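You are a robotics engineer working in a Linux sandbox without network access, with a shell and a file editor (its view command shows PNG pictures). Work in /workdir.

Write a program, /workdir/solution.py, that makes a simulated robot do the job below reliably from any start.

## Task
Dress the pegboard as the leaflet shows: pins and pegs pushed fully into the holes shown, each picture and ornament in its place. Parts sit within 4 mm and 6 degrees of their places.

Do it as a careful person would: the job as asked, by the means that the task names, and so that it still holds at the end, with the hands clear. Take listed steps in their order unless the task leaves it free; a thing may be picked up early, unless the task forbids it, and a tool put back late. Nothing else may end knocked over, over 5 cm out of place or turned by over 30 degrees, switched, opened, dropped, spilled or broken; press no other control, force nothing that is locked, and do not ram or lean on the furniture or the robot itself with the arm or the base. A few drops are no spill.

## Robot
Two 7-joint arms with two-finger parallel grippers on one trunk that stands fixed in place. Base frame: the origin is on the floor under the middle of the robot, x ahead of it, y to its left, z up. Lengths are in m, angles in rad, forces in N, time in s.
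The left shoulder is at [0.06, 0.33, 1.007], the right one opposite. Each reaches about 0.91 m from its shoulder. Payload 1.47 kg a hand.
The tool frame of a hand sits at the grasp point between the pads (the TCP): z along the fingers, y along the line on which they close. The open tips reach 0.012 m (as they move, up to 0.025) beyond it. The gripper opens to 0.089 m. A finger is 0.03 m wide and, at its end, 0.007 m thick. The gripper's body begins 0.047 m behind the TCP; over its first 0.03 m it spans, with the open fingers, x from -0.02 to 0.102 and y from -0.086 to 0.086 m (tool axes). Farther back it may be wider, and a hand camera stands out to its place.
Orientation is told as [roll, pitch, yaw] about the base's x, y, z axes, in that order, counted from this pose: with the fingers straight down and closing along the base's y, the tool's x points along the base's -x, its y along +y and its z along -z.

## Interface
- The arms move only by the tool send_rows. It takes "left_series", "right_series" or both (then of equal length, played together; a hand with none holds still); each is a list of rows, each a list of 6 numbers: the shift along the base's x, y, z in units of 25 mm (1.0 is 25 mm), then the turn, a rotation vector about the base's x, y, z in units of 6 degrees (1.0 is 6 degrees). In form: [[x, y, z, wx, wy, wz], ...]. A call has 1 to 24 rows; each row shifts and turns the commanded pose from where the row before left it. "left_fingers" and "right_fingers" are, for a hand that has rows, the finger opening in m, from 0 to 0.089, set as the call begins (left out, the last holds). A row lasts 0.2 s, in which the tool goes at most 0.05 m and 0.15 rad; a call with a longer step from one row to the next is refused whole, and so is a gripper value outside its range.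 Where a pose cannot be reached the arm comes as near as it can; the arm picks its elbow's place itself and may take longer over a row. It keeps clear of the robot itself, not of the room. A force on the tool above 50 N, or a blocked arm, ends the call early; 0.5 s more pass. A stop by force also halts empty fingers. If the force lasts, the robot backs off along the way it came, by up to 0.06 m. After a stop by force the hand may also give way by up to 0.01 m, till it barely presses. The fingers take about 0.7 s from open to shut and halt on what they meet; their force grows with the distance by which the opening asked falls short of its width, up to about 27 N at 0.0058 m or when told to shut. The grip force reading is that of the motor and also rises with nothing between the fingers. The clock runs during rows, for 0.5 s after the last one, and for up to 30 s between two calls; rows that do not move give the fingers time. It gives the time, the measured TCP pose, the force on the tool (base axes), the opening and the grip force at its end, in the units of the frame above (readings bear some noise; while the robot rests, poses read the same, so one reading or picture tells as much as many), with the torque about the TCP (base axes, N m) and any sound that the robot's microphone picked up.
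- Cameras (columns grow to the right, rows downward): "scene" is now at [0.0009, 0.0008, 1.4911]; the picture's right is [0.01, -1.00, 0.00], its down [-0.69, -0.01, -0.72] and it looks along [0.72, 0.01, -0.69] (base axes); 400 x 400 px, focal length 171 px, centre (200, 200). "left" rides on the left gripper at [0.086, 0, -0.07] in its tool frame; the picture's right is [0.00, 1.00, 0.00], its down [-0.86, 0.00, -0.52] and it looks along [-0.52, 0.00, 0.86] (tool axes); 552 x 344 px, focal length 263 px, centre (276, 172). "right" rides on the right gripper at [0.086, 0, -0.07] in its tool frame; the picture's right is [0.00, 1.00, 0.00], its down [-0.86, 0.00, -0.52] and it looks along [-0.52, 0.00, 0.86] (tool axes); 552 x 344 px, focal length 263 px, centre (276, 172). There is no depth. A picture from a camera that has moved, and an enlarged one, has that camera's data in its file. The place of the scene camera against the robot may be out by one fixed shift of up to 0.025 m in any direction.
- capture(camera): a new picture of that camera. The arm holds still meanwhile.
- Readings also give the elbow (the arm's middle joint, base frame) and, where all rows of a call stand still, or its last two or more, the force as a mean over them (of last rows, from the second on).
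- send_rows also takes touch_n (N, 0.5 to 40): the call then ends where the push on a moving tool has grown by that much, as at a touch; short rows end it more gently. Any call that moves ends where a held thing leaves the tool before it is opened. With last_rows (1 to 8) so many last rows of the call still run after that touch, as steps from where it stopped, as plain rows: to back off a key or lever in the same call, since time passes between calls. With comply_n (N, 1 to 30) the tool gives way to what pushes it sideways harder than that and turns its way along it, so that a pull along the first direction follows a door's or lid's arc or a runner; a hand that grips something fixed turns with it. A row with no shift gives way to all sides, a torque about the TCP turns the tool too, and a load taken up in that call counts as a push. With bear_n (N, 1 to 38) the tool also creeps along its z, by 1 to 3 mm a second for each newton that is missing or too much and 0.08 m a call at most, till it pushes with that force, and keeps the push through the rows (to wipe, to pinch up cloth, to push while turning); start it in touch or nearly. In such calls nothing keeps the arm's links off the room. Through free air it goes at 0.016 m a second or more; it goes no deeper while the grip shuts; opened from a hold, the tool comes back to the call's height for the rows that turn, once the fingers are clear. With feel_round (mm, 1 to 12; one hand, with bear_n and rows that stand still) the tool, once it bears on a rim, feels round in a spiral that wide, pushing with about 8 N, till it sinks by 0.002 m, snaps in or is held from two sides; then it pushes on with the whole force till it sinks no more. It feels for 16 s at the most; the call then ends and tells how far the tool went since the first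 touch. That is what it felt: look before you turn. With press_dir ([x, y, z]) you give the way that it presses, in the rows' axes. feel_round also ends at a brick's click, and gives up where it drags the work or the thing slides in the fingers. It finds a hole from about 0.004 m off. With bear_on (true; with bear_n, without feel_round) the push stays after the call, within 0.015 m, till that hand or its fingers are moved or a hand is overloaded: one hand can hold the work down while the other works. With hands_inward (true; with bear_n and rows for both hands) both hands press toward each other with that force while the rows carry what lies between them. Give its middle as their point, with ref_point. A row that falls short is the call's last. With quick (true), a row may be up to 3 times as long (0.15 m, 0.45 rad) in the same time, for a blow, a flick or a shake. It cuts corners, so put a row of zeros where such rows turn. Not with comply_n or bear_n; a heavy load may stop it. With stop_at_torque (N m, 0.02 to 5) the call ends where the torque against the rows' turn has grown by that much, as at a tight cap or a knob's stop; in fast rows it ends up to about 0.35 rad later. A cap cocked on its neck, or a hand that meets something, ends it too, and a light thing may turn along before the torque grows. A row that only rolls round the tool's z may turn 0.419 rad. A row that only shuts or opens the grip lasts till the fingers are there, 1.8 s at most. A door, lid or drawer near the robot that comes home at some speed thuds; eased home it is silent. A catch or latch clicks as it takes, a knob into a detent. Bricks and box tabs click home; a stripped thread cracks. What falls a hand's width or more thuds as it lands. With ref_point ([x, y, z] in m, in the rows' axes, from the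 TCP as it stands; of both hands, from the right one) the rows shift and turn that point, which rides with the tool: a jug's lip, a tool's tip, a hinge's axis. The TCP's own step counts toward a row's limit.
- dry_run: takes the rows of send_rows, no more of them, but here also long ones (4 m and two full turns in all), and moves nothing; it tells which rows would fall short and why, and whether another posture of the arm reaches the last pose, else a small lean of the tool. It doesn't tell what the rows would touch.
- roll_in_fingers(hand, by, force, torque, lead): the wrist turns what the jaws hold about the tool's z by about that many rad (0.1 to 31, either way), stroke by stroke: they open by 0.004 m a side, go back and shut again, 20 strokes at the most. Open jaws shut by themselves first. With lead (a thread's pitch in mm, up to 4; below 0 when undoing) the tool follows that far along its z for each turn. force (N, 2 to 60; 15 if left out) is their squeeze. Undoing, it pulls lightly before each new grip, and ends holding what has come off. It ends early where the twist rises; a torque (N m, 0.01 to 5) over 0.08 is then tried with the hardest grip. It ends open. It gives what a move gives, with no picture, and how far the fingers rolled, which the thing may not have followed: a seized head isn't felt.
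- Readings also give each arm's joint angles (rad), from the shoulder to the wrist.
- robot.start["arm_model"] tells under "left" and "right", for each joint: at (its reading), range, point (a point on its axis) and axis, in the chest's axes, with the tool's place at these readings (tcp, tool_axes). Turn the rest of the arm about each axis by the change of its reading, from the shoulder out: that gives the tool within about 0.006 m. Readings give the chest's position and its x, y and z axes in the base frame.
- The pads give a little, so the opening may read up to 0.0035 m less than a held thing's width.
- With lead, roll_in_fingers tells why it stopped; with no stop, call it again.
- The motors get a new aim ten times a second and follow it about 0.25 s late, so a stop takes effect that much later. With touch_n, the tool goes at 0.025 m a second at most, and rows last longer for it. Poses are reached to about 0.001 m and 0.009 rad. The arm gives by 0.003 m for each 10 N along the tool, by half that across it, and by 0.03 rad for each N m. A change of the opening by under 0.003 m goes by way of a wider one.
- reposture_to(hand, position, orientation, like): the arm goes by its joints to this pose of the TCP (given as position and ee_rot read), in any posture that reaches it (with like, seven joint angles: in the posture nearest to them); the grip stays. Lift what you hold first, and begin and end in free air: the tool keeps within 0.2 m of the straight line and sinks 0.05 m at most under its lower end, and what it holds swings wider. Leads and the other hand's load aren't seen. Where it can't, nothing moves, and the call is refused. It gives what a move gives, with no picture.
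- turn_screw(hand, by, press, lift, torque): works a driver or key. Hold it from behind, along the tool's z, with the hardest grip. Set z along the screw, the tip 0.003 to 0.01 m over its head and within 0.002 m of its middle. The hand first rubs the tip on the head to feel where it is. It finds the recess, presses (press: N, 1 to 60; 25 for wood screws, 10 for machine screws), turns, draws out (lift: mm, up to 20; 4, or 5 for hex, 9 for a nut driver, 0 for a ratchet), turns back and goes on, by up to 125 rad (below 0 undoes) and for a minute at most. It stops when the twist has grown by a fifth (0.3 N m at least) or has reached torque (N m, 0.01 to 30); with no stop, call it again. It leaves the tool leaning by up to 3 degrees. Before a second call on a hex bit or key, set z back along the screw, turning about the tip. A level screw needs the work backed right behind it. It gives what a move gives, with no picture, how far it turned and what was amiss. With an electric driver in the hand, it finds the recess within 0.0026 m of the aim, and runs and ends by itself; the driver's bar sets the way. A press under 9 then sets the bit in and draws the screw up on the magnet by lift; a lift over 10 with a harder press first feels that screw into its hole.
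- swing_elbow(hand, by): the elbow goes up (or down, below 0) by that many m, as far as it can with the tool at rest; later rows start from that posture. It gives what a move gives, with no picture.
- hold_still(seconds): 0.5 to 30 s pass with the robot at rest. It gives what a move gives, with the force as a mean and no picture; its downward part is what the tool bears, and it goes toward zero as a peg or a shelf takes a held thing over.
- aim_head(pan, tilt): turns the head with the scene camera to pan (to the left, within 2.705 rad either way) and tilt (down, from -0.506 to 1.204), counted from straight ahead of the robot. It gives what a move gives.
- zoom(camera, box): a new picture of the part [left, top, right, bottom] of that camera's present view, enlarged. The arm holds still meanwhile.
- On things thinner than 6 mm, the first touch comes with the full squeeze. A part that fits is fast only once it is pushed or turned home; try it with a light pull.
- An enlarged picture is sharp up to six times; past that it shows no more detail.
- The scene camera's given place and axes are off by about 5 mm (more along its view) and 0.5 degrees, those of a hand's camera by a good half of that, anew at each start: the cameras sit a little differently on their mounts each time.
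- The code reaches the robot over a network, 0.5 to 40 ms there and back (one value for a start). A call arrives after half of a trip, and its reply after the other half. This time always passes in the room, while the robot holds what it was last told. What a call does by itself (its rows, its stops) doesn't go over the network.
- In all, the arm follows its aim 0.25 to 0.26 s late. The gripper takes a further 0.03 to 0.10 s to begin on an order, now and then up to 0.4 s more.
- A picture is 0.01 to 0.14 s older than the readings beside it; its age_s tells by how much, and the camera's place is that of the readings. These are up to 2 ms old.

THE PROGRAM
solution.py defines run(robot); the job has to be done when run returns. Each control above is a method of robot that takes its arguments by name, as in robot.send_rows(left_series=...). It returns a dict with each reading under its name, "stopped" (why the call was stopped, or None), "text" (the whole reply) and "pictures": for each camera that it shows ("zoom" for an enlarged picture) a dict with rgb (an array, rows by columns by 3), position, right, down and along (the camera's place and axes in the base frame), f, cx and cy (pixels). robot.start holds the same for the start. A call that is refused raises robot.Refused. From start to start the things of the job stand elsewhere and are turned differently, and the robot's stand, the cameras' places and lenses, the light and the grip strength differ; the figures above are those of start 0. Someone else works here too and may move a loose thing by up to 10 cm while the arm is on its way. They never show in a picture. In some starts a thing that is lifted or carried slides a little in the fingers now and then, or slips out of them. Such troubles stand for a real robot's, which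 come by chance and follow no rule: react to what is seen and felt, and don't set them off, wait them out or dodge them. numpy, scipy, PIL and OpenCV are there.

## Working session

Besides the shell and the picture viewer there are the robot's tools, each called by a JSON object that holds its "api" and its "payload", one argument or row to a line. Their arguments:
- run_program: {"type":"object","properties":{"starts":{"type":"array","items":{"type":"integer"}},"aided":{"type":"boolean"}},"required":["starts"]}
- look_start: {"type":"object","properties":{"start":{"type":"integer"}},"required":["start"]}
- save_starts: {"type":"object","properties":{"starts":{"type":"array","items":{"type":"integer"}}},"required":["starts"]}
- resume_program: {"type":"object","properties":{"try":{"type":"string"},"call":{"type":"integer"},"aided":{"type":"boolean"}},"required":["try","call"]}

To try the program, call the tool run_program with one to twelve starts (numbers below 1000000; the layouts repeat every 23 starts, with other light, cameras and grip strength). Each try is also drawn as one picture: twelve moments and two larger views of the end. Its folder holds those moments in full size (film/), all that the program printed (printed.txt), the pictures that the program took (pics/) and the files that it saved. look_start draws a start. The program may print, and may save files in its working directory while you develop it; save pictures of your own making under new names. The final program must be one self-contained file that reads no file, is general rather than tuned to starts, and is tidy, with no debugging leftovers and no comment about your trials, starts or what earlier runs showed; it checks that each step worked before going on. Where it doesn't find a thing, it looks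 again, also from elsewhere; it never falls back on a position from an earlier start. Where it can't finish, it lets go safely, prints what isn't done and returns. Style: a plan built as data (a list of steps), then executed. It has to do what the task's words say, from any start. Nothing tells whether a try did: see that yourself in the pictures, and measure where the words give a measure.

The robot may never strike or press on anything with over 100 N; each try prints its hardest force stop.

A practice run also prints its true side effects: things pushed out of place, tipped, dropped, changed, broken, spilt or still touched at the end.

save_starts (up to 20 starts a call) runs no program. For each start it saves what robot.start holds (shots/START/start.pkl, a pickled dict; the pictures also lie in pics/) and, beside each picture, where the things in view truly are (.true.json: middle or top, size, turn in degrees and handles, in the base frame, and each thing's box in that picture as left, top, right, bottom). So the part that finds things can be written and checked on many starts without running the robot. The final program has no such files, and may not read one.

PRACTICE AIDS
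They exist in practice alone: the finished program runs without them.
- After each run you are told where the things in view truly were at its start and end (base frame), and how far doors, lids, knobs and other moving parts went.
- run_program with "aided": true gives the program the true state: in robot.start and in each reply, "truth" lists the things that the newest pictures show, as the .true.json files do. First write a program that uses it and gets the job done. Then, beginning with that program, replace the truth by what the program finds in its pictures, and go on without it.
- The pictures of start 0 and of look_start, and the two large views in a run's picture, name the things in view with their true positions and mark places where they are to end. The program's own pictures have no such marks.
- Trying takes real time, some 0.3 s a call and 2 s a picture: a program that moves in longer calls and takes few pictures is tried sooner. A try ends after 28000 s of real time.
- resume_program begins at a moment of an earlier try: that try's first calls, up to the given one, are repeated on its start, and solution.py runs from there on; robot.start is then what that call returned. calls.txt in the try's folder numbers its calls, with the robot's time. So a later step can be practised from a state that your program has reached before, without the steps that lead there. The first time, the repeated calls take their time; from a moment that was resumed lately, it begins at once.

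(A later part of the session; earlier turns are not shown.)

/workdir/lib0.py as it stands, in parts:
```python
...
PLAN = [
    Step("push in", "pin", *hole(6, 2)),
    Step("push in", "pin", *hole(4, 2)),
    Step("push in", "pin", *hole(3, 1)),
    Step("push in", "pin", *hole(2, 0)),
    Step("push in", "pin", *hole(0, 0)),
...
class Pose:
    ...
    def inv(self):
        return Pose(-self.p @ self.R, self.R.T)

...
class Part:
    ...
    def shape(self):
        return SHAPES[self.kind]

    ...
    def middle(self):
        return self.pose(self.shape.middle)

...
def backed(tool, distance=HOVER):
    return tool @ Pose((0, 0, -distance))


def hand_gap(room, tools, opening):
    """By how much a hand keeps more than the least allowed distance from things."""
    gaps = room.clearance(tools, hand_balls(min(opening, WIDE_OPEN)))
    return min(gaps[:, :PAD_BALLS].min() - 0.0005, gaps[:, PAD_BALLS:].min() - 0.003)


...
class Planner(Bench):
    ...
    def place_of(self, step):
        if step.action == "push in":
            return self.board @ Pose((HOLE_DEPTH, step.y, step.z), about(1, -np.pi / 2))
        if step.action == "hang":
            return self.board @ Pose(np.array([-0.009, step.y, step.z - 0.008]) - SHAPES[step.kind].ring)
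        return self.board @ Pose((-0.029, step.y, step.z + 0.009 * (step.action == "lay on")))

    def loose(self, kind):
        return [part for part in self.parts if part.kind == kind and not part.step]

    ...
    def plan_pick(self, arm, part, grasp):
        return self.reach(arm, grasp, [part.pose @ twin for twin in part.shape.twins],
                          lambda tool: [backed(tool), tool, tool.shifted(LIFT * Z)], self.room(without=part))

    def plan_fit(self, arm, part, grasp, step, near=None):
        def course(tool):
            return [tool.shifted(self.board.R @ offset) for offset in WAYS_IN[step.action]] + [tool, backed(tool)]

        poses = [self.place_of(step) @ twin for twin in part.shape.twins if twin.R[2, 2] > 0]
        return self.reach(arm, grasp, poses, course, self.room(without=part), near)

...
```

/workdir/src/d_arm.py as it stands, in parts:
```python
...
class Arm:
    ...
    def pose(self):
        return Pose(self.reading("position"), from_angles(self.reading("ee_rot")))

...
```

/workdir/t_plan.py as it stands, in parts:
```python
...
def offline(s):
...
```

```bash
cd /workdir; cat src/d_arm.py src/e_eyes.py
```

```text
# ---------------------------------------------------------------------------------------------- moving an arm

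class Arm:
    """One arm: its readings, its planning and its moves."""

    def __init__(self, job, side):
        self.job, self.side = job, side
        start = job.robot.start
        self.chain = Chain(start["arm_model"][side], start["chest position"])
        self.outward = np.sign(self.chain.shoulder[1])
        self.load, self.grip, self.width = None, None, None

    def reading(self, name):
        return np.array(self.job.reply[f"{self.side}_{name}"], float)

    @property
    def pose(self):
        return Pose(self.reading("position"), from_angles(self.reading("ee_rot")))

    @property
    def q(self):
        return self.reading("joint angles")

    @property
    def opening(self):
        return float(self.reading("grip_width"))

    @property
    def other(self):
        return next(arm for arm in self.job.arms if arm is not self)

    def balls(self):
        """The balls of the hand and of what it holds, in the tool frame."""
        balls = hand_balls(self.opening)
        if self.load:
            held = self.load.shape.balls
            balls = np.vstack([balls, np.c_[self.grip(held[:, :3]), held[:, 3]]])
        return balls

    def solids(self, q=None):
        """The whole arm, as it stands or in a posture, as obstacles for the other one."""
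        centres, radii = self.chain.link_balls((self.q if q is None else q)[None])
        pose = self.pose if q is None else self.chain.pose(q)
        boxes = [(Pose(centre), np.full(3, 0.85 * radius), True) for centre, radius in zip(centres[0], radii)]
        return boxes + [(pose @ Pose((0, 0, -0.12)), np.array([0.045, 0.07, 0.145]), False),
                        (pose @ Pose((0.07, 0, -0.08)), np.array([0.035, 0.02, 0.03]), False)]

    # -- planning

    def link_clearance(self, q, room):
        centres, radii = self.chain.link_balls(q)
        return (room.distance(centres) - radii).min(1)

    def clearance(self, q, room, balls):
        """Least clearance of the links, the hand and its load, for each posture."""
        _, _, tcp, _, axes = self.chain.frames(q)
        centres = np.einsum("nij,bj->nbi", axes, balls[:, :3]) + tcp[:, None]
        return np.minimum((room.distance(centres) - balls[:, 3]).min(1), self.link_clearance(q, room))

    def strain(self, q):
        """How awkward postures are: near a joint's end or full stretch, with the elbow low or inward."""
        elbow, wrist, _, _, _ = self.chain.frames(q)
        elbow, wrist = elbow - self.chain.shoulder, wrist - self.chain.shoulder
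        return (4 * np.maximum(0.5 - self.chain.slack(q), 0) + 2 * np.maximum(1.1 - q[:, 3], 0)
                + 5 * np.maximum(0.15 - elbow[:, 2], 0) + 3 * np.maximum(0.25 - abs(q[:, 1]), 0)
                + 4 * np.maximum(self.outward * (0.6 * wrist[:, 1] - elbow[:, 1]), 0) + 3 * np.maximum(-q[:, 5], 0))

    def postures(self, pose, room, near=None):
        """Clear postures at a pose and their costs, the cheapest first."""
        q = self.chain.postures(pose)
        if len(q):
            q = q[self.link_clearance(q, room) > 0.012]
        if not len(q):
            return q, np.zeros(0)
        cost = self.strain(q) + 0.15 * np.linalg.norm(q - (self.q if near is None else near), axis=1)
        order = np.argsort(cost)
        return q[order], cost[order]

    def posture_for(self, poses, room, near=None):
        """A posture at the first pose from which straight moves reach the others, and its cost; or None."""
        options, costs = self.postures(poses[0], room, near)
        course = [a.towards(b, share) for a, b in zip(poses, poses[1:]) for share in (0.5, 1.0)]
        for q, cost in list(zip(options, costs))[:24:4]:
            trail = self.chain.follow(q, course) if course else q[None]
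            if trail is not None and self.link_clearance(trail, room).min() > 0.012:
                return q, max(cost, self.strain(trail).max())
        return None

    def route(self, goal, room):
        """Postures to go through so that moves by the joints reach a goal posture clear of everything."""
        start, balls = self.q, self.balls()
        ends = np.array([start, goal])
        end_gaps, end_places = self.clearance(ends, room, balls), self.chain.frames(ends)[2]

        def is_clear(a, b):
            q = np.linspace(a, b, int(abs(b - a).max() / 0.05) + 3)
            tcp = self.chain.frames(q)[2]
            away = np.linalg.norm(tcp[:, None] - end_places, axis=2)
            wanted = np.minimum((end_gaps - 0.003 + 0.15 * away).min(1), 0.03)
            return (self.clearance(q, room, balls) > wanted).all() and self.job.over_table(tcp, end_places)

        if is_clear(start, goal):
            return [goal]
        random = np.random.default_rng(len(self.job.parts))
        for count, spread in [(1, 0.25), (1, 0.5), (2, 0.4), (2, 0.8), (3, 0.8)]:
            shares = (np.arange(count)[:, None] + random.uniform(0, 1, (120, count, 1))) / count
            vias = start + shares * (goal - start) + random.normal(0, spread, (120, count, 7))
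            vias = vias.clip(self.chain.low + 0.25, self.chain.high - 0.25)
            routes = [[start, *via, goal] for via in vias if self.clearance(via, room, balls).min() > 0.03]
            for route in sorted(routes, key=lambda r: np.linalg.norm(np.diff(r, axis=0), axis=1).sum()):
                if all(is_clear(a, b) for a, b in zip(route, route[1:])):
                    return route[1:]
        return None

    # -- moves

    def send(self, rows, opening=None, **options):
        """Play rows given in metres and radians; return why they were stopped, if they were."""
        series = (np.array(rows, float) / ([0.025] * 3 + [np.radians(6)] * 3)).tolist()
        for first in range(0, len(series), 24):
            arguments = {f"{self.side}_series": series[first:first + 24], **options}
            if opening is not None:
                arguments[f"{self.side}_fingers"] = float(np.clip(opening, 0, WIDE_OPEN))
            if self.job.call("send_rows", **arguments)["stopped"]:
                break
        return self.job.reply["stopped"]

    def rows_to(self, goal, stride):
        here = self.pose
        change = np.r_[goal.p - here.p, turn_of(goal.R @ here.R.T)]
        count = int(max(np.linalg.norm(change[:3]) / stride, np.linalg.norm(change[3:]) / 0.1)) + 1
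        return [change / count] * count

    def move(self, goal, opening=None, stride=0.025, exact=False):
        """Go straight to a pose through free air."""
        for _ in range(3):
            if self.send(self.rows_to(goal, stride) + [np.zeros(6)] * 2, opening):
                raise Setback(f"the {self.side} arm was stopped: {self.job.reply['stopped']}")
            distance, angle = self.pose.gap(goal)
            if distance < (0.0004 if exact else 0.003) and angle < (0.005 if exact else 0.02):
                return
        if distance > 0.003 or angle > 0.03:
            raise Setback(f"the {self.side} arm falls short of a pose")

    def feel(self, shift, force, stride=0.004):
        """Move slowly until the push grows by `force`; return whether it did."""
        return bool(self.send(self.rows_to(self.pose.shifted(shift), stride), touch_n=force))

    def fingers(self, opening):
        self.send([np.zeros(6)] * 5, opening)
        return self.opening

    def swing(self, goal, depth=0):
        """Go to a posture by the joints, in smaller legs if the robot refuses."""
        start, pose = self.q, self.chain.pose(goal)
        try:
            reply = self.job.call("reposture_to", hand=self.side, position=pose.p.tolist(),
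                                  orientation=to_angles(pose.R), like=goal.tolist())
        except self.job.robot.Refused as refusal:
            if depth == 3:
                raise Setback(f"the {self.side} arm cannot change its posture: {refusal}") from None
            self.swing((start + goal) / 2, depth + 1)
            self.swing(goal, depth + 1)
            return
        if reply["stopped"]:
            raise Setback(f"the {self.side} arm was stopped: {reply['stopped']}")

    def travel(self, goal):
        """Go to a posture by a route that is clear of everything."""
        route = self.route(goal, self.job.room(self))
        if route is None:
            raise Setback(f"no clear way for the {self.side} arm")
        for posture in route:
            self.swing(posture)

    def go(self, pose):
        """Travel to a pose in the best posture; False if there is none."""
        room = self.job.room(self)
        found = room.clearance([pose], self.balls()).min() > 0.01 and self.posture_for([pose], room)
        if found:
            self.travel(found[0])
        return bool(found)

    def park(self):
        """Get out of the way of the other arm and of the head camera."""
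        place = self.chain.shoulder + (0.2, 0.2 * self.outward, 0.1)
        if np.linalg.norm(self.pose.p - place) > 0.02:
            room = self.job.room(self)
            poses = [Pose(place, about(2, yaw) @ FINGERS_DOWN) for yaw in np.arange(8) * np.pi / 4]
            options = [option for pose in poses if (option := self.posture_for([pose], room))]
            if not options:
                raise Setback(f"the {self.side} arm has no room to wait")
            self.travel(min(options, key=lambda option: option[1])[0])


def looking(eye, target, up):
    """The tool pose that puts a hand's camera at `eye`, aimed at `target`, with the camera side towards `up`."""
    along = unit(np.subtract(target, eye))
    right = unit(np.cross(along, up))
    return Pose(eye, np.c_[right, np.cross(along, right), along]) @ CAMERA_MOUNT.inv


# ---------------------------------------------------------------------------------------------- what the robot knows

class Bench:
    """The robot, the board and the parts, and the looks that keep track of them."""

    def __init__(self, robot):
        self.robot, self.reply = robot, robot.start
        self.arms = [Arm(self, side) for side in HANDS]
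        self.mounts = {arm.side: arm.pose.inv @ stated_pose(robot.start["pictures"][arm.side]) for arm in self.arms}
        self.mounts["scene"] = Pose()
        self.wide_views = {camera: View(camera, picture, stated_pose(picture), {camera: Pose()})
                           for camera, picture in robot.start["pictures"].items()}
        self.board, self.parts = None, []

    def call(self, name, **arguments):
        self.reply = getattr(self.robot, name)(**arguments)
        for arm in self.arms:
            if arm.load:
                arm.load.pose = arm.pose @ arm.grip
                if arm.opening < arm.width - 0.006 or "left the tool" in (self.reply["stopped"] or ""):
                    lost, arm.load = arm.load, None
                    self.parts.remove(lost)
                    raise Setback(f"the {lost.kind} slipped out of the fingers")
        return self.reply

    @property
    def table(self):
        return self.board @ Pose((0, 0, -TABLE_BELOW_TOP_ROW))

    def room(self, arm=None, without=None):
        """What an arm must keep clear of; with no arm, just the things."""
        if self.board is None:
            unknown = [(Pose((1, 0, 0.5)), np.array([0.55, 2, 0.38]), False),
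                       (Pose((1, 0, 0.5)), np.array([0.3, 2, 0.62]), False)]
            return Room(unknown + arm.other.solids())
        solids = fixtures(self.board) + [solid for part in self.parts if part is not without
                                         and not (arm and part is arm.load) for solid in part.solids()]
        if not self.parts:
            solids.append((self.table, np.array([0.31, 1.5, 0.1]), False))
        return Room(solids + (arm.other.solids() if arm else []))

    def over_table(self, places, ends):
        """Whether a carried part would stay over the table, as far as the ends of its way are."""
        if not any(arm.load for arm in self.arms):
            return True
        places, ends = self.board.inv(places), self.board.inv(ends)
        return places[:, 0].min() > min(ends[:, 0].min() - 0.02, TABLE_FRONT + 0.05)

    # -- pictures

    def picture(self, camera, points=None):
        """A picture of a camera's whole view, or enlarged to show some points."""
        arm = next((arm for arm in self.arms if arm.side == camera), None)
        if points is None:
            picture = self.robot.capture(camera=camera)["pictures"][camera]
        else:
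            wide = self.wide_views[camera]
            pixels = wide.project(points, arm.pose @ self.mounts[camera] if arm else wide.pose)
            low, high = pixels.min(0), pixels.max(0)
            half = wide.size / 2 * np.clip(((high - low) / wide.size).max(), 1 / 6, 1)
            centre = np.clip((low + high) / 2, half, wide.size - half)
            picture = self.robot.zoom(camera=camera, box=[*map(float, centre - half), *map(float, centre + half)])
            picture = picture["pictures"]["zoom"]
        if arm:
            return View(camera, picture, arm.pose, self.mounts, arm.opening)
        return View(camera, picture, stated_pose(picture), self.mounts)

    def close_up(self, arm, part, margin=0.012):
        offsets = margin * np.vstack([np.eye(3), -np.eye(3)])
        return self.picture(arm.side, (part.pose(part.shape.vertices[::5])[:, None] + offsets).reshape(-1, 3))

    def view_from(self, arm, eye, target, up):
        """A hand camera's picture from a place in the board's frame, or None if it can't get there."""
        if not arm.go(looking(self.board(eye), self.board(target), up)):
            return None
        self.call("hold_still", seconds=0.5)
        return self.picture(arm.side)

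    # -- the first looks

    def find_board(self):
        """Find the board with the head camera, then calibrate all three cameras on its holes."""
        for arm in self.arms:
            arm.park()
        self.call("aim_head", pan=0.0, tilt=0.65)
        self.call("hold_still", seconds=0.5)
        self.wide_views["scene"] = self.picture("scene")
        view = self.picture("scene", np.array([[0.8, -0.4, 0.8], [0.8, 0.55, 1.1]]))
        self.board, _ = search_board(view, [(0.72, 0.95), (-0.25, 0.4), (1.0, 1.1), (-0.08, 0.08)], 0.004)
        sightings = [self.sight_holes(self.picture("scene", self.board([[0, -0.24, -0.25], [0, 0.24, 0.04]])), 0.024)[1]]
        play = 0.04
        for arm in self.arms:
            side = np.array([1, arm.outward, 1])
            for eye, target, up in [((-0.32, 0.08, -0.06), (0, 0.02, -0.08), -Z), ((-0.22, 0.2, -0.06), (0, 0, -0.1), Y),
                                    ((-0.22, 0.04, 0.03), (0, 0.08, -0.07), Z), ((-0.17, 0.1, -0.05), (0, 0.1, -0.1), -Y)]:
                if view := self.view_from(arm, eye * side, target * side, up * side):
                    seen, sighting = self.sight_holes(view, play)
                    sightings.append(sighting)
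                    if play > 0.02:
                        self.board, play = seen, 0.014
            arm.park()
        sightings = [sighting for sighting in sightings if len(sighting[1]) >= 4]
        self.board, mounts, misfit = calibrate(sightings, self.board, self.mounts)
        if len(sightings) < 6 or misfit > 1.5:
            raise Setback("the board's holes do not show clearly")
        self.mounts.update(mounts)

    def sight_holes(self, view, play):
        yaw = turn_of(self.board.R)[2]
        seen, _ = search_board(view, [(c - play, c + play) for c in self.board.p] + [(yaw - 0.04, yaw + 0.04)], 0.002)
        return seen, (view, *measure_holes(view, seen, 0.005))

    def survey(self):
        """Find all loose parts anew."""
        for arm in self.arms:
            arm.park()
        self.call("hold_still", seconds=0.5)
        views = [self.picture("scene", self.table([(x, y + dy, z) for x, z in ((-0.33, 0), (0, 0.055))
                                                   for dy in (-0.17, 0.17)])) for y in (-0.48, -0.16, 0.16, 0.48)]
        for arm in self.arms:
            arm.fingers(WIDE_OPEN)
            for y in arm.outward * np.array([0.14, 0.42]):
                views.append(self.view_from(arm, (-0.1, y, 0.07), (-0.185, y, -TABLE_BELOW_TOP_ROW), X))
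            arm.park()
        survey = Survey([view for view in views if view], self.table)
        for part in self.parts:
            if part.step or any(part is arm.load for arm in self.arms):
                survey.add(part)
        for anyhow in (False, True):
            for kind in SHAPES:
                while sum(part.kind == kind for part in survey.known) < STOCK[kind]:
                    part = survey.find(kind, fixtures(self.board), anyhow)
                    if part is None:
                        break
                    survey.add(part)
        self.parts = survey.known
```

```bash
cd /workdir; cat src/e_plan.py src/e_job.py
```

```text
# ---------------------------------------------------------------------------------------------- planning the moves

# For each action, a part's offsets from its place (board axes): where it is looked at, and where feeling begins.
WAYS_IN = {
    "push in": [(-0.05, 0, 0), (-0.025, 0, 0)],
    "hang": [(-0.055, 0, 0.008), (-0.03, 0, 0.008)],
    "lay on": [(-0.03, 0, 0.025), (-0.002, 0, 0.011)],
    "stand": [(-0.02, 0, 0.03), (0, 0, 0.004)],
}
HOVER, LIFT = 0.06, 0.06
Reach = namedtuple("Reach", "arm grasp pose opening q cost")  # an arm at a part that has this pose


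def backed(tool, distance=HOVER):
    return tool @ Pose((0, 0, -distance))


def hand_gap(room, tools, opening):
    """By how much a hand keeps more than the least allowed distance from things."""
    gaps = room.clearance(tools, hand_balls(min(opening, WIDE_OPEN)))
    return min(gaps[:, :PAD_BALLS].min() - 0.0005, gaps[:, PAD_BALLS:].min() - 0.003)


def gap_between_hands(first, second):
    """The clearance of two hands that open and draw back from two grasps on one part."""
    clouds = []
    for grasp in (first, second):
        balls = np.vstack([hand_balls(grasp.width + play) for play in (0, 0.01)])
        clouds.append(np.vstack([np.c_[backed(grasp.pose, back)(balls[:, :3]), balls[:, 3]] for back in (0, 0.02)]))
    a, b = clouds
    return (np.linalg.norm(a[:, None, :3] - b[:, :3], axis=2) - a[:, None, 3] - b[:, 3]).min()


class Planner(Bench):
    """Chooses hands, grasps and postures."""

    def place_of(self, step):
        if step.action == "push in":
            return self.board @ Pose((HOLE_DEPTH, step.y, step.z), about(1, -np.pi / 2))
        if step.action == "hang":
            return self.board @ Pose(np.array([-0.009, step.y, step.z - 0.008]) - SHAPES[step.kind].ring)
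        return self.board @ Pose((-0.029, step.y, step.z + 0.009 * (step.action == "lay on")))

    def loose(self, kind):
        return [part for part in self.parts if part.kind == kind and not part.step]

    def reach(self, arm, grasp, poses, course, room, near=None):
        """The best way for an arm to have a grasp on a part at one of some poses and go `course(tool)`, or None."""
        options = []
        for pose in poses:
            tool = pose @ grasp.pose
            if np.linalg.norm(tool.p - arm.chain.shoulder) > 0.93 or hand_gap(room, course(tool), grasp.width) < 0:
                continue
            stations = [backed(tool, back) for back in (0, 0.012, 0.03, HOVER)]
            gaps = {play: hand_gap(room, stations, grasp.width + 2 * play) for play in (0.0025, 0.005, 0.008)}
            play = max(gaps, key=lambda play: min(gaps[play], play - 0.001))
            if gaps[play] >= 0 and len(costs := arm.postures(tool, room, near)[1]):
                tightness = 250 * max(0.006 - min(gaps[play], play), 0)
                options.append((costs[0] + tightness, tightness, pose, grasp.width + 2 * play))
        for _, tightness, pose, opening in sorted(options, key=lambda option: option[0])[:5]:
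            if found := arm.posture_for(course(pose @ grasp.pose), room, near):
                return Reach(arm, grasp, pose, opening, found[0], found[1] + tightness)
        return None

    def plan_pick(self, arm, part, grasp):
        return self.reach(arm, grasp, [part.pose @ twin for twin in part.shape.twins],
                          lambda tool: [backed(tool), tool, tool.shifted(LIFT * Z)], self.room(without=part))

    def plan_fit(self, arm, part, grasp, step, near=None):
        def course(tool):
            return [tool.shifted(self.board.R @ offset) for offset in WAYS_IN[step.action]] + [tool, backed(tool)]

        poses = [self.place_of(step) @ twin for twin in part.shape.twins if twin.R[2, 2] > 0]
        return self.reach(arm, grasp, poses, course, self.room(without=part), near)

    def plan_put(self, arm, part, grasp, pose):
        return self.reach(arm, grasp, [pose @ twin for twin in part.shape.twins],
                          lambda tool: [tool.shifted(LIFT * Z), tool, backed(tool)], self.room(without=part))

    def plan_direct(self, step, parts):
        """The cheapest (part, pick) after which the same hand can do the step, or None."""
        best = (np.inf, None)
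        for grasp in sorted(SHAPES[step.kind].grasps, key=lambda grasp: grasp.cost):
            for arm in self.arms:
                if grasp.cost + 1 > best[0]:
                    return best[1]
                picks = [(part, pick) for part in parts if (pick := self.plan_pick(arm, part, grasp))]
                if picks:
                    part, pick = min(picks, key=lambda pair: pair[1].cost)
                    fit = self.plan_fit(arm, part, grasp, step)
                    if fit and grasp.cost + pick.cost + fit.cost < best[0]:
                        best = grasp.cost + pick.cost + fit.cost, (part, pick)
        return best[1]

    def picks(self, parts):
        """All (part, pick), the cheapest first."""
        found = [(part, pick) for part in parts for arm in self.arms for grasp in part.shape.grasps
                 if (pick := self.plan_pick(arm, part, grasp))]
        return sorted(found, key=lambda pair: pair[1].cost + pair[1].grasp.cost)

    def plan_handover(self, giver, part, held, step):
        """The giver's and the taker's reach at a meeting after which the taker can do the step, or None."""
        taker, room, options = giver.other, self.room(without=part), []
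        for grasp in part.shape.grasps:
            turned = [grasp._replace(pose=twin @ grasp.pose) for twin in part.shape.twins]
            gaps = [(gap, other) for other in turned if (gap := gap_between_hands(held, other)) > 0.003]
            if gaps and (fit := self.plan_fit(taker, part, grasp, step)):
                options += [(grasp.cost + fit.cost + 100 * max(0.015 - gap, 0), other) for gap, other in gaps]
        place = self.table((-0.17, np.clip(-self.board.p[1], -0.4, 0.4), 0.15))
        turnings = [about(2, yaw) @ cube for cube in Rotation.create_group("O").as_matrix() for yaw in (-0.5, 0, 0.5)]
        meetings = [Pose(place + rise * Z, R) @ Pose(-part.shape.middle) for R in turnings for rise in (0, 0.06)]
        gives = [give for pose in meetings
                 if (give := self.reach(giver, held, [pose], lambda tool: [tool, backed(tool)], room))]
        best = (np.inf, None)
        for cost, grasp in sorted(options, key=lambda option: option[0])[:6]:
            for give in gives:
                effort = cost + give.cost + 8 * (give.pose.p[2] - place[2]) + 1 - (give.pose.R @ part.pose.R.T)[2, 2]
                take = effort < best[0] and self.reach(taker, grasp, [give.pose], lambda tool: [backed(tool), tool], room)
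                if take and effort + take.cost < best[0]:
                    if min(taker.link_clearance(take.q[None], Room(giver.solids(give.q))),
                           giver.link_clearance(give.q[None], Room(taker.solids(take.q)))) > 0.03:
                        best = effort + take.cost, (give._replace(opening=held.width + 0.01),
                                                    take._replace(opening=grasp.width + 0.01))
        return best[1]

    def plan_fetch(self, step, parts):
        """A (part, pick) after which one hand or both can do the step, or None."""
        return self.plan_direct(step, parts) or next(
            ((part, pick) for part, pick in self.picks(parts)[:4]
             if self.plan_handover(pick.arm, part, pick.grasp, step)), None)

    def would_serve(self, step, part, pose):
        """Whether the step could be done if the part lay at a pose."""
        real, part.pose = part.pose, pose
        try:
            return self.plan_fetch(step, [part]) is not None
        finally:
            part.pose = real

    def free_spots(self, part, step):
        """Poses on the table with room round them, the handiest for a step first."""
        room = Room(fixtures(self.board)[1:] + [solid for other in self.parts if other is not part
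                                                for solid in other.solids()])
        way = max(part.shape.rests, key=lambda way: way.pose.R[2] @ part.pose.R[2])
        yaws = [0] if way.turns == 1 else np.arange(4) * np.pi / 2 if part.shape.is_round else [0]
        poses = [self.table @ Pose((x, y, 0), about(2, yaw)) @ way.pose for x in (-0.24, -0.2, -0.16, -0.12)
                 for y in np.arange(-0.48, 0.49, 0.03) for yaw in yaws]
        gaps = room.clearance(poses, part.shape.balls).min(1)
        handy = self.place_of(step).p[1] / 2
        ranked = sorted(((min(gap, 0.04) - 0.1 * abs(pose.p[1] - handy), pose) for gap, pose in zip(gaps, poses)
                         if gap > 0.008), key=lambda pair: -pair[0])
        return [pose for _, pose in ranked]

    def plan_shift(self, step, parts):
        """A (part, pick, put) that moves a part to where the step can be done from, or None."""
        for part in parts:
            picks = [pick for _, pick in self.picks([part])[:8]]
            for pose in self.free_spots(part, step)[:24] if picks else []:
                for pick in picks:
                    if put := self.plan_put(pick.arm, part, pick.grasp, pose):
                        if self.would_serve(step, part, pose):
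                            return part, pick, put
                        break
        return None

    def plan_drag(self, step, parts):
        """A (part, reach, shift) that slides a flat part, by fingertips on top, to where it can be gripped."""
        shifts = [self.board.R @ (x, y, 0) for x in (0, -0.03, -0.05, -0.07, -0.09, 0.03) for y in (0, 0.03, -0.03)]
        for shift, part in itertools.product(sorted(shifts, key=np.linalg.norm)[1:], parts):
            room = self.room(without=part)
            rim = part.pose(np.vstack([np.linspace(face, np.roll(face, 1, 0), 20) for face in part.shape.faces]))
            rim = rim.reshape(-1, 3) * (1, 1, 0) + (self.table.p[2] + 0.004) * Z
            swept = rim + np.linspace(0.2, 1, 6)[:, None, None] * shift
            if (part.shape.is_round or room.distance(swept).min() < 0.001
                    or self.board.inv(swept)[..., 0].min() < TABLE_FRONT
                    or not self.would_serve(step, part, part.pose.shifted(1.2 * shift))):
                continue
            top = part.pose.p * (1, 1, 0) + part.pose(part.shape.vertices)[:, 2].max() * Z
            spread = 0.07 if part.kind == "shelf" else 0.0
            for lean, arm, side in itertools.product((0.3, 0.55, 0.8), self.arms, (1, -1)):
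                axes = self.board.R @ about(1, -lean) @ FINGERS_DOWN @ about(2, np.pi * (side > 0))
                tool = Pose(top - axes @ (-0.015 * side, 0, tip_depth(spread)), axes)
                press = Grasp(part.pose.inv @ tool, spread, 0)
                if reach := self.reach(arm, press, [part.pose], lambda tool: [backed(tool), tool, tool.shifted(shift)],
                                       room):
                    return part, reach, 1.2 * shift
        return None


# ---------------------------------------------------------------------------------------------- doing the steps

class Job(Planner):
    """Makes the moves for each step and checks them."""

    # -- taking and leaving

    def hover(self, reach, tool):
        reach.arm.fingers(reach.opening)
        reach.arm.travel(reach.q)
        reach.arm.move(backed(tool))

    def locate(self, arm, part):
        """Measure a part on the table from a hand that hovers over it."""
        pose, share = fit_edges(part.shape, part.pose, [self.picture(arm.side)],
                                on_table(part.shape, part.pose, 0.005), self.room(without=part))
        self.note("pick", part, pose, share)
        if (share or 0) < 0.4:
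            raise Setback(f"the {part.kind} is not where it was")
        part.pose = pose

    def grip(self, arm, part, grasp):
        """Go in from hovering and close the fingers on a part."""
        tool = part.pose @ grasp.pose
        arm.move(backed(tool, 0.03), exact=True)
        if arm.feel(tool.p - arm.pose.p, 5):
            raise Setback(f"the hand met something on its way to the {part.kind}")
        arm.move(tool, exact=True)
        width = arm.fingers(0)
        self.note("width", width, grasp.width)
        if not -0.0045 < width - grasp.width < 0.002:
            arm.fingers(grasp.width + 0.008)
            raise Setback(f"the fingers did not close on the {part.kind}")
        grip = arm.pose.inv @ part.pose
        arm.load, arm.grip, arm.width = part, grip.shifted(-grip(grasp.pose.p)[1] * Y), width

    def pick(self, part, reach):
        arm = reach.arm
        arm.other.park()
        part.pose = reach.pose
        self.hover(reach, part.pose @ reach.grasp.pose)
        self.locate(arm, part)
        self.grip(arm, part, reach.grasp)
        arm.move(arm.pose.shifted(LIFT * Z), stride=0.012)

    def measure_grip(self, arm, *views):
        """Look at how the part sits in the fingers, and take note if it has slid."""
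        part, axes = arm.load, arm.pose.R.T
        pose, share = fit_edges(part.shape, part.pose, [self.close_up(arm, part), *views],
                                freedom(0.008 * axes[[0, 2]], [0.2 * axes[1]]), self.room(without=part))
        self.note("grip", arm.pose.inv @ part.pose, arm.pose.inv @ pose, share)
        slid = np.linalg.norm(pose(part.shape.vertices) - part.pose(part.shape.vertices), axis=1).max()
        if (share or 0) > 0.45 and slid > 0.0015:
            part.pose, arm.grip = pose, arm.pose.inv @ pose

    def bring(self, arm, pose, **options):
        """Move the held part straight to a pose."""
        arm.move(pose @ arm.grip.inv, **options)

    def let_go(self, arm, opening):
        arm.load = None
        arm.fingers(opening)
        arm.move(backed(arm.pose), stride=0.012)

    def put_down(self, put):
        arm, part = put.arm, put.arm.load
        arm.travel(put.q)
        self.bring(arm, put.pose.shifted(LIFT * Z))
        self.measure_grip(arm)
        self.bring(arm, put.pose.shifted(0.004 * Z), stride=0.012)
        arm.feel(-0.008 * Z, 2.5, 0.0015)
        self.let_go(arm, put.opening)

    def hand_over(self, give, take):
        giver, taker, part = give.arm, take.arm, give.arm.load
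        giver.travel(give.q)
        giver.move(give.pose @ give.grasp.pose)
        self.measure_grip(giver)
        self.hover(take, part.pose @ take.grasp.pose)
        self.measure_grip(giver, self.picture(taker.side))
        self.grip(taker, part, take.grasp)
        self.let_go(giver, give.opening)
        giver.park()

    def drag(self, part, reach, shift):
        arm = reach.arm
        arm.other.park()
        self.hover(reach._replace(opening=reach.grasp.width), part.pose @ reach.grasp.pose)
        self.locate(arm, part)
        arm.move((part.pose @ reach.grasp.pose).shifted(0.008 * Z), stride=0.012)
        arm.feel(-0.016 * Z, 3, 0.002)
        arm.send(arm.rows_to(arm.pose.shifted(shift), 0.006), bear_n=8, press_dir=[0, 0, -1])
        self.note("dragged", arm)
        arm.move(arm.pose.shifted(LIFT * Z))
        self.survey()

    # -- the four actions; each begins a little short of the part's place

    def push_in(self, arm, place):
        arm.feel(self.board.R @ (0.029, 0, 0), 12)
        self.note("pushed", arm)

    def hang(self, arm, place):
        arm.feel(self.board.R @ (0.033, 0, 0), 3, 0.003)
        self.note("threaded", arm)
        arm.feel(-0.0085 * Z - self.board.R @ (0.0007, 0, 0), 2, 0.0015)
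        self.note("lowered", arm)

    def lay_on(self, arm, place):
        arm.feel(-0.015 * Z, 2.5, 0.0015)
        self.note("lowered", arm)
        arm.feel(self.board.R @ (0.005, 0, 0), 4, 0.001)
        self.note("pushed", arm)

    def stand(self, arm, place):
        arm.feel(-0.01 * Z, 2, 0.001)
        self.note("lowered", arm)

    # -- one step

    def fetch(self, step):
        """Get a part for a step into a hand, first moving it if it can't be used from where it lies."""
        for _ in range(3):
            parts = self.loose(step.kind)
            if plan := self.plan_fetch(step, parts):
                self.note("plan", step, plan[1])
                return self.pick(*plan)
            if plan := self.plan_shift(step, parts):
                self.note("shift", step, plan[1])
                self.pick(*plan[:2])
                self.put_down(plan[2])
            elif plan := self.plan_drag(step, parts):
                self.note("drag", step, plan[1])
                self.drag(*plan)
            else:
                break
        raise Setback(f"no way to take a {step.kind} to its place")

    def holder(self):
        """The arm that holds a part, and its grasp as it is now."""
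        return next(((arm, Grasp(arm.grip.inv, arm.width, 0)) for arm in self.arms if arm.load), (None, None))

    def carry(self, step):
        """Take the held part to the front of its place, by way of the other hand if need be."""
        for _ in range(2):
            arm, grasp = self.holder()
            part = arm.load
            for twin in part.shape.twins[::16] if part.kind == "peg" else [Pose()]:
                turned = grasp._replace(pose=twin.inv @ grasp.pose)
                if turned.pose.p[2] > 0.04 or part.kind != "peg":
                    if fit := self.plan_fit(arm, part, turned, step):
                        arm.grip = turned.pose.inv
                        arm.travel(fit.q)
                        return fit
            if not (meeting := self.plan_handover(arm, part, grasp, step)):
                break
            self.note("meet", step, *meeting)
            self.hand_over(*meeting)
        raise Setback(f"the {step.kind} cannot be fitted as it is held")

    def do(self, step):
        if not any(arm.load for arm in self.arms):
            self.fetch(step)
        fit = self.carry(step)
        self.note("fit", step, fit)
        arm, part, place = fit.arm, fit.arm.load, fit.pose
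        first, second = [place.shifted(self.board.R @ offset) for offset in WAYS_IN[step.action]]
        self.bring(arm, first)
        self.measure_grip(arm)
        self.bring(arm, second, exact=True, stride=0.012)
        getattr(self, step.action.replace(" ", "_"))(arm, place)
        self.let_go(arm, fit.opening)
        pose, share = fit_edges(part.shape, place, [self.close_up(arm, part)], freedom(0.006 * np.eye(3)),
                                self.room(without=part))
        part.pose = place
        self.note("placed", part, pose, share)
        if (share or 0) < 0.35:
            self.parts.remove(part)
            raise Setback(f"the {step.kind} is not in its place")
        part.step = step

    def regroup(self):
        """Draw back from whatever the hands are near, and look at the table again."""
        for arm in self.arms:
            room = self.room(arm)
            if room.clearance([arm.pose], arm.balls()).min() < 0.02:
                arm.move(backed(arm.pose), stride=0.012)
        if not any(arm.load for arm in self.arms):
            self.survey()
```

```bash
cd /workdir; cat src/z_dev.py t_plan.py t_truth.py t_cal.py t_dbg.py t_sur.py montage.py
```

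```text
import pickle, traceback, time as _time
np.set_printoptions(precision=1, suppress=True, linewidth=200)
ONLY = None
NAMES = {'peg': 'shelf peg', 'shelf': 'oak shelf', 'pin': 'picture pin', 'jar': 'urn'}
class Dev(Job):
    def __init__(self, robot):
        self.log = []; self.out = open('notes.txt', 'w'); self.truth = []; self.n = 0
        outer = self
        class Spy:
            def __getattr__(s, name):
                a = getattr(robot, name)
                if not callable(a) or name == 'Refused': return a
                def f(**k):
                    r = a(**k); outer.n += 1
                    if name in ('capture', 'zoom'): outer.truth = r.get('truth') or []
                    if r.get('stopped'): 'as much as was asked' in r['stopped'] or outer.say('  stop', name, r['stopped'][:110], r['left_position'], r['right_position'])
                    if 'ound' in r['text'] or 'hear' in r['text']: outer.say('  sound', [l for l in r['text'].split('\n') if 'ound' in l or 'hear' in l][0][:150])
                    return r
                return f
        super().__init__(Spy())
    def say(self, *a): print(f"[{self.n} {self.reply['clock']:.0f}s]", *a, file=self.out, flush=True)
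    def picture(self, camera, points=None):
        v = super().picture(camera, points)
        arm = next((a for a in self.arms if a.side == camera), None)
        self.log.append(dict(n=self.n, cam=camera, jpg=cv2.imencode('.png', v.rgb)[1], f=v.f, centre=v.centre, carrier=(v.carrier.p, v.carrier.R), opening=arm.opening if arm else None,
                             truth=self.truth, parts=[(p.kind, p.pose.p, p.pose.R, bool(p.step), bool(arm and p is arm.load)) for p in self.parts]))
        return v
    def true(self, part):
        c = [t for t in self.truth if NAMES.get(part.kind, part.kind) in t['name']]
        if not c: return 'no truth'
        t = min(c, key=lambda t: np.linalg.norm(t['centre'] - part.middle))
        return f"true-believed {(t['centre'] - part.middle) * 1000} yaw {t['yaw']} tilt {t['tilt']}"
    def note(self, what, *a):
        if what in ('plan', 'shift', 'drag', 'fit', 'meet'):
            s = a[0]
            self.say(what.upper() if what in ('plan', 'shift', 'drag') else '  ' + what, s.kind, round(s.y, 3), round(s.z, 3), *[f"| {p.arm.side} cost {p.grasp.cost:.1f}+{p.cost:.1f} open {p.opening*1000:.0f} z{(p.pose @ p.grasp.pose).R[:, 2]} x{(p.pose @ p.grasp.pose).R[:, 0]}" for p in a[1:]])
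        elif what in ('pick', 'placed'):
            part, pose, share = a; new = Part(part.kind, pose)
            self.say(' ', what, (new.middle - part.middle) * 1000, 'share', share and round(share, 2), self.true(new))
        elif what == 'grip':
            old, new, share = a; part = next(x.load for x in self.arms if x.load); m = part.shape.middle
            self.say('  grip', (new(m) - old(m)) * 1000, np.degrees(turn_of(new.R @ old.R.T)), share and round(share, 2), self.true(part))
        elif a and isinstance(a[0], Arm):
            arm = a[0]; self.say(' ', what, 'off', (arm.load.pose.p - self.place_of(self.step).p) * 1000 if arm.load else '', 'F', arm.reading('wrist_force'), 'w', round(arm.opening * 1000, 1))
        else: self.say(' ', what, *[round(x * 1000, 1) if isinstance(x, float) else x for x in a])
    def do(self, step):
        self.step = step
        return super().do(step)
    def save(self):
        pickle.dump(dict(log=self.log, board=(self.board.p, self.board.R), mounts={k: (m.p, m.R) for k, m in self.mounts.items()}), open('log.pkl', 'wb'))

def run(robot):
    j = Dev(robot)
    try:
        j.find_board(); j.survey()
        j.say(Counter(p.kind for p in j.parts))
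        for step in PLAN:
            if ONLY and step.action not in ONLY: continue
            for attempt in range(4):
                try:
                    if attempt: j.regroup(); j.say('   parts', len(j.parts), [(p.kind, (j.table.inv(p.middle) * 1000).round(), p.pose.R[2].round(1)) for p in j.loose(step.kind)])
                    j.do(step); break
                except Setback as e:
                    j.say('SETBACK', e); print('SETBACK', step.kind, e)
                    if 'no way' in str(e) and attempt: break
            if any(a.load for a in j.arms): break
        for a in j.arms: a.park()
        j.picture('scene', j.board([[0, -0.24, -0.25], [0, 0.24, 0.04]]))
    except Exception:
        j.say(traceback.format_exc()); print(traceback.format_exc()[-600:])
    finally:
        j.save()
from t_truth import *
import types
def offline(s):
    st=pickle.load(open(f'shots/{s}/start.pkl','rb')); j=Job(types.SimpleNamespace(start=st))
    V,b,T=load(s); j.board=b; j.parts=true_parts(T)
    cache=f'v/parts{s}.pkl'
    if not os.path.exists(cache):
        import t_sur
        views,b,TP=t_sur.views_of(s); S=Survey(views,j.table)
        for kind in SHAPES:
            for n in range(STOCK[kind]):
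                p=S.find(kind,fixtures(b),False)
                if p: S.add(p)
        pickle.dump([(p.kind,p.pose.p,p.pose.R) for p in S.known],open(cache,'wb'))
    j.parts=[Part(k,Pose(p,R)) for k,p,R in pickle.load(open(cache,'rb'))]
    return j
if __name__=='__main__':
  for s in map(int,sys.argv[1:]):
    j=offline(s); line=[]; t0=time.time()
    for step in PLAN:
        tag=''; t1=time.time()
        for _ in range(2):
            parts=j.loose(step.kind); plan=j.plan_fetch(step,parts)
            if plan: break
            if sh:=j.plan_shift(step,parts): sh[0].pose=sh[2].pose; tag+='SHIFT+'
            elif sh:=j.plan_drag(step,parts): sh[0].pose=sh[0].pose.shifted(sh[2]); tag+=f'DRAG{(sh[2]*1000).round()}+'
            else: break
        if plan is None:
            line.append(step.kind.upper()+'!'); part=next(iter(parts),None)
            if part is None: continue
        else:
            part,p=plan; f=j.plan_fit(p.arm,part,p.grasp,step)
            if not f: tag+='HAND+'
            c=p.grasp.cost+p.cost+(f.cost if f else 0)
            if tag or c>3.5: line.append(f'{tag}{step.kind}:{p.arm.side[0]}{c:.1f}({time.time()-t1:.0f}s)')
        part.step=step; part.pose=j.place_of(step)
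    print(s,f'{time.time()-t0:.0f}s',*line,flush=True)
from t_cal import *
KIND={'shelf peg':'peg','oak shelf':'shelf','picture pin':'pin','fern':'fern','house':'house','pear':'pear','boat':'boat','poppy':'poppy','vase':'vase','candle':'candle','cactus':'cactus','urn':'jar','peg block':'block'}
def true_parts(T):
    out=[]
    for t in T:
        k=next((v for n,v in KIND.items() if n in t['name']),None)
        if not k: continue
        c=np.array(t['centre']); yaw=np.radians(t['yaw']); sh=SHAPES[k]
        if k in('shelf','block'): P=Pose(c,about(2,yaw+np.pi/2))
        elif not sh.is_round: R=about(2,yaw+np.pi/2)@about(1,np.pi/2); P=Pose(c-0.014*R[:,2],R)
        elif t['tilt']<10: P=Pose((c[0],c[1],t['foot_top_z'][0]))
        else: R=about(2,yaw)@about(0,np.radians(t['tilt'])); P=Pose(c-0.0265*R[:,2],R)
        out.append(Part(k,P))
    return out
from lib0 import *
import pickle,time,sys,os
np.set_printoptions(precision=4, suppress=True, linewidth=170)
def load(s, verbose=False):
    D=pickle.load(open(f'runs/012_start{s}/log.pkl','rb')); L=D['log']; mounts={k:Pose(*m) for k,m in D['mounts'].items()}
    V=[(l['tag'],View(l['cam'],l['pic'],Pose(*l['carrier']),mounts)) for l in L]
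    truth=[]
    for l in L:
        for t in l['truth'] or []:
            if not any(u['name']==t['name'] and np.allclose(u['centre'],t['centre'],atol=0.004) for u in truth): truth.append(t)
    cache=f'v/cal{s}.pkl'
    if os.path.exists(cache) and not verbose:
        b,c=pickle.load(open(cache,'rb')); b=Pose(*b); mounts.update({k:Pose(*m) for k,m in c.items()}); return V,b,truth
    v=[v for t,v in V if t=='search'][0]
    b,sc=search_board(v, [(0.72, 0.95), (-0.2, 0.35), (1.0, 1.1), (-0.08, 0.08)], 0.004)
    B=[v for t,v in V if t=='board']; S=[]
    bs,_=search_board(B[0],[(c-0.024,c+0.024) for c in b.p]+[(0,0)],0.002)
    S.append((B[0],*measure_holes(B[0],bs,0.006)))
    bh,sc=search_board(B[1],[(c-0.04,c+0.04) for c in b.p]+[(-0.04,0.04)],0.002)
    for v in B[1:]:
        bv,_=search_board(v,[(c-0.012,c+0.012) for c in bh.p]+[(0,0)],0.002)
        S.append((v,*measure_holes(v,bv,0.005)))
    m0=dict(mounts); b,c,e=calibrate(S,bh,mounts); mounts.update(c)
    pickle.dump(((b.p,b.R),{k:(m.p,m.R) for k,m in c.items()}),open(cache,'wb'))
    if verbose:
        print(s,[len(s[1]) for s in S],b.p,turn_of(b.R)[2].round(4),round(e,2),'rms',np.array([np.sqrt(np.mean((v.project(b(HOLES[i]))-p)**2)).round(2) for v,i,p in S if len(i)]))
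        print('    ',*[f"{k} {((m0[k].inv@c[k]).p*1000).round(1)} {(turn_of((m0[k].inv@c[k]).R)*1000).round(1)}" for k in c], len(truth))
    return V,b,truth
if __name__=='__main__':
    for s in range(12): load(s,True)
from t_sur import *
def draw(view,shape,pose,room,size=0.06,colour=(0,0,255)):
    c=view.project(pose(shape.middle)); h=size*view.scale(pose(shape.middle)); k=128/h
    M=np.array([[k,0,128-k*c[0]],[0,k,128-k*c[1]]]); im=cv2.warpAffine(view.rgb[:,:,::-1],M,(256,256),flags=cv2.INTER_CUBIC)
    p,n=outline(shape,pose,view,room)
    for q in view.project(p)@M[:,:2].T+M[:,2]: cv2.circle(im,(int(round(q[0])),int(round(q[1]))),1,colour,-1)
    return im
if __name__=='__main__':
  ims=[]
  for s,kind in ((0,'pin'),(1,'pin'),(6,'cactus'),(0,'peg'),(11,'pin')):
    views,b,TP=views_of(s); table=b@Pose((0,0,-0.305)); S=Survey(views,table); S.add(S.find('block',fixtures(b),False))
    room=Room(fixtures(b)+S.known[0].solids()); worst=None
    for t in TP:
        if t.kind==kind:
            m=S.match(t.shape,t.pose); pose,q=fit_edges(t.shape,t.pose,views,on_table(t.shape,t.pose,0.003),room); print(s,kind,b.inv(t.middle),round(m,2),q)
            if worst is None or m*q<worst[0]: worst=(m*q,t)
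    if worst is None: continue
    t=worst[1]; row=[draw(v,t.shape,t.pose,room) for v in views if v.inside(v.project(t.middle))][:4]
    ims+=row+[np.zeros((256,256,3),np.uint8)]*(4-len(row))
  montage(ims,'v/a.png',4)
from t_truth import *
from montage import montage
import t_cal
COUNT={'shelf':2,'peg':4,'pin':5}
def views_of(s,tags=('table','top')):
    V,b,T=load(s); out=[]
    for tag,v in V:
        if tag in tags:
            if v.camera!='scene':
                for side in (1,-1): v.blank(v.clear,[v.carrier(finger_corners(0.089)*(1,side,1))],2)
            out.append(v)
    return out,b,true_parts(T)
if __name__=='__main__':
  for s in map(int,sys.argv[1:]):
    views,b,TP=views_of(s); table=b@Pose((0,0,-0.305)); t0=time.time()
    S=Survey(views,table); line=[]
    for kind,shape in SHAPES.items():
        for n in range(STOCK[kind]+1):
            p=S.find(kind,fixtures(b),n==STOCK[kind])
            if n==STOCK[kind]:
                if p: line.append(f'[EXTRA {S.credit:.2f} {b.inv(p.middle).round(2)}]')
                break
            if p is None: line.append('MISSING'); continue
            S.add(p)
            c=[t for t in TP if t.kind==kind]; e=min([np.linalg.norm((t.middle-p.middle)) for t in c],default=np.nan)
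            line.append(f"{kind if n==0 else ''} {S.credit:.2f}"+(f"/{e*1000:.1f}" if e>0.0015 and kind!='candle' else ''))
    print(s,f'{time.time()-t0:.0f}s',*line)
import sys, cv2, numpy as np
def montage(files, out, cols=2, scale=1.0):
    ims=[cv2.imread(f) if isinstance(f,str) else f for f in files]
    if scale!=1: ims=[cv2.resize(i,None,fx=scale,fy=scale,interpolation=cv2.INTER_CUBIC if scale>1 else cv2.INTER_AREA) for i in ims]
    h=max(i.shape[0] for i in ims); w=max(i.shape[1] for i in ims)
    rows=(len(ims)+cols-1)//cols
    M=np.zeros((rows*h,cols*w,3),np.uint8)
    for k,i in enumerate(ims):
        M[(k//cols)*h:(k//cols)*h+i.shape[0],(k%cols)*w:(k%cols)*w+i.shape[1]]=i
    cv2.imwrite(out,M)
if __name__=='__main__':
    montage(sys.argv[4:],sys.argv[1],int(sys.argv[2]),float(sys.argv[3]))
```

View /workdir/start0/pics/000_scene.png

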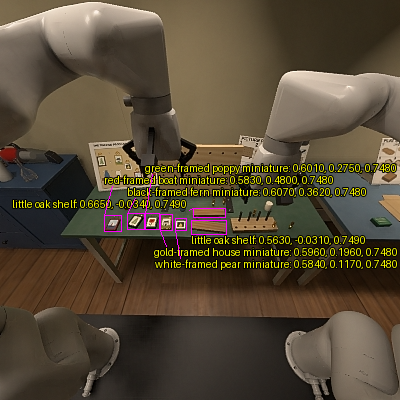

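```bash
cd /workdir; cat > t_p2.py <<'E'
from t_plan import *
for s in (1,2,4,6,7,8):
    j=offline(s)
    for step in PLAN[:5]:
        p=j.loose('pin')[0]; p.step=step; p.pose=j.place_of(step)
    step=PLAN[5]; part=j.loose('poppy')[0]
    print(s,'board',j.board.p.round(3),'poppy',part.middle.round(3),'yaw',np.degrees(np.arctan2(part.pose.R[1,2],part.pose.R[0,2])).round())
    for arm in j.arms:
        print('  ',arm.side,'pick',''.join('x' if j.plan_pick(arm,part,g) else '.' for g in part.shape.grasps),'fit',''.join('x' if j.plan_fit(arm,part,g,step) else '.' for g in part.shape.grasps))
    room=j.room(without=part)
    print('   gap',np.array([hand_gap(room,[j.place_of(step)@g.pose, backed(j.place_of(step)@g.pose)],g.width+0.005) for g in part.shape.grasps]).round(3)[:12])
    print('   ',[(p.kind,(j.board.inv(p.middle)*1000).round()[:2].tolist()) for p in j.parts if not p.step and abs(j.board.inv(p.middle)[1]+0.195)<0.12])
E
OMP_NUM_THREADS=1 python t_p2.py
```

```text
1 board [ 0.805 -0.07   1.045] poppy [0.581 0.189 0.748] yaw 2.0
   left pick xxxxxxxxxxxxxxxxxxxxxxxxxxxxxx.. fit ................................
   right pick ....xx........xx........xx...... fit ..xx..xxxxx.xx..xxxx......xxxx..
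   gap [-0.002 -0.005  0.004  0.004 -0.015 -0.015  0.005  0.005  0.005  0.005  0.004 -0.001]
    [('shelf', [-253.0, -88.0]), ('peg', [-193.0, -291.0]), ('peg', [-193.0, -243.0])]
2 board [ 0.805 -0.07   1.045] poppy [0.6   0.175 0.748] yaw 0.0
   left pick xxxxxx.x.xxxxxxx.x..xxxxxx.x.x.. fit ................................
   right pick ....xx..................xx...... fit ...x..xxxx..xx..xxxx......xxxx..
   gap [-0.008 -0.008  0.004  0.004 -0.02  -0.02   0.005  0.005  0.005  0.005 -0.002 -0.002]
    [('block', [-231.0, -301.0]), ('shelf', [-226.0, -77.0]), ('peg', [-210.0, -275.0]), ('peg', [-213.0, -228.0])]
4 board [ 0.805 -0.07   1.045] poppy [0.614 0.179 0.748] yaw 10.0
   left pick xxxxxxxx..xxxxxxxx..xxxxxxxxxx.. fit ................................
   right pick ........................xx...... fit ..xx..xxxxx.xx..xxxx......xxxx..
   gap [-0.007 -0.017  0.004  0.004 -0.025 -0.025  0.005  0.005  0.005  0.005  0.001 -0.009]
    [('block', [-192.0, -309.0]), ('candle', [-28.0, -270.0]), ('peg', [-171.0, -284.0]), ('peg', [-173.0, -236.0])]
6 board [ 0.805 -0.02   1.045] poppy [0.595 0.231 0.748] yaw -9.0
   left pick xxxxxxxx..xxxxxxxx..xxxxxxxxxx.. fit ................................
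   right pick ................................ fit xxxxx.xxxxxxxxx.xxxxx.xx..xxxx..
   gap [ 0.004  0.002  0.004  0.004  0.001 -0.011  0.005  0.005  0.005  0.005  0.004  0.004]
    [('candle', [-97.0, -260.0]), ('peg', [-182.0, -262.0]), ('peg', [-183.0, -310.0])]
7 board [ 0.805 -0.07   1.045] poppy [0.705 0.233 0.748] yaw -4.0
   left pick .x...x.....x...x....xx.xxx...... fit ................................
   right pick ................................ fit xxxx..xxxxxxxx..xxxx......xxxx..
   gap [ 0.003  0.     0.004  0.004 -0.009 -0.011  0.005  0.005  0.005  0.005  0.004  0.004]
    [('peg', [-197.0, -297.0]), ('peg', [-196.0, -249.0])]
8 board [ 0.805 -0.07   1.045] poppy [0.596 0.173 0.748] yaw -1.0
   left pick xxxxxxxxxxxxxxxxxx..xxxxxxxxxx.. fit ................................
   right pick ....xx........xx........xx...... fit ..x...x.x...x...x.x.......x.x...
   gap [-0.012 -0.016  0.004 -0.005 -0.035 -0.035  0.005 -0.006  0.005  0.001 -0.005 -0.009]
    [('block', [-197.0, -293.0]), ('peg', [-178.0, -220.0]), ('peg', [-176.0, -268.0])]
```

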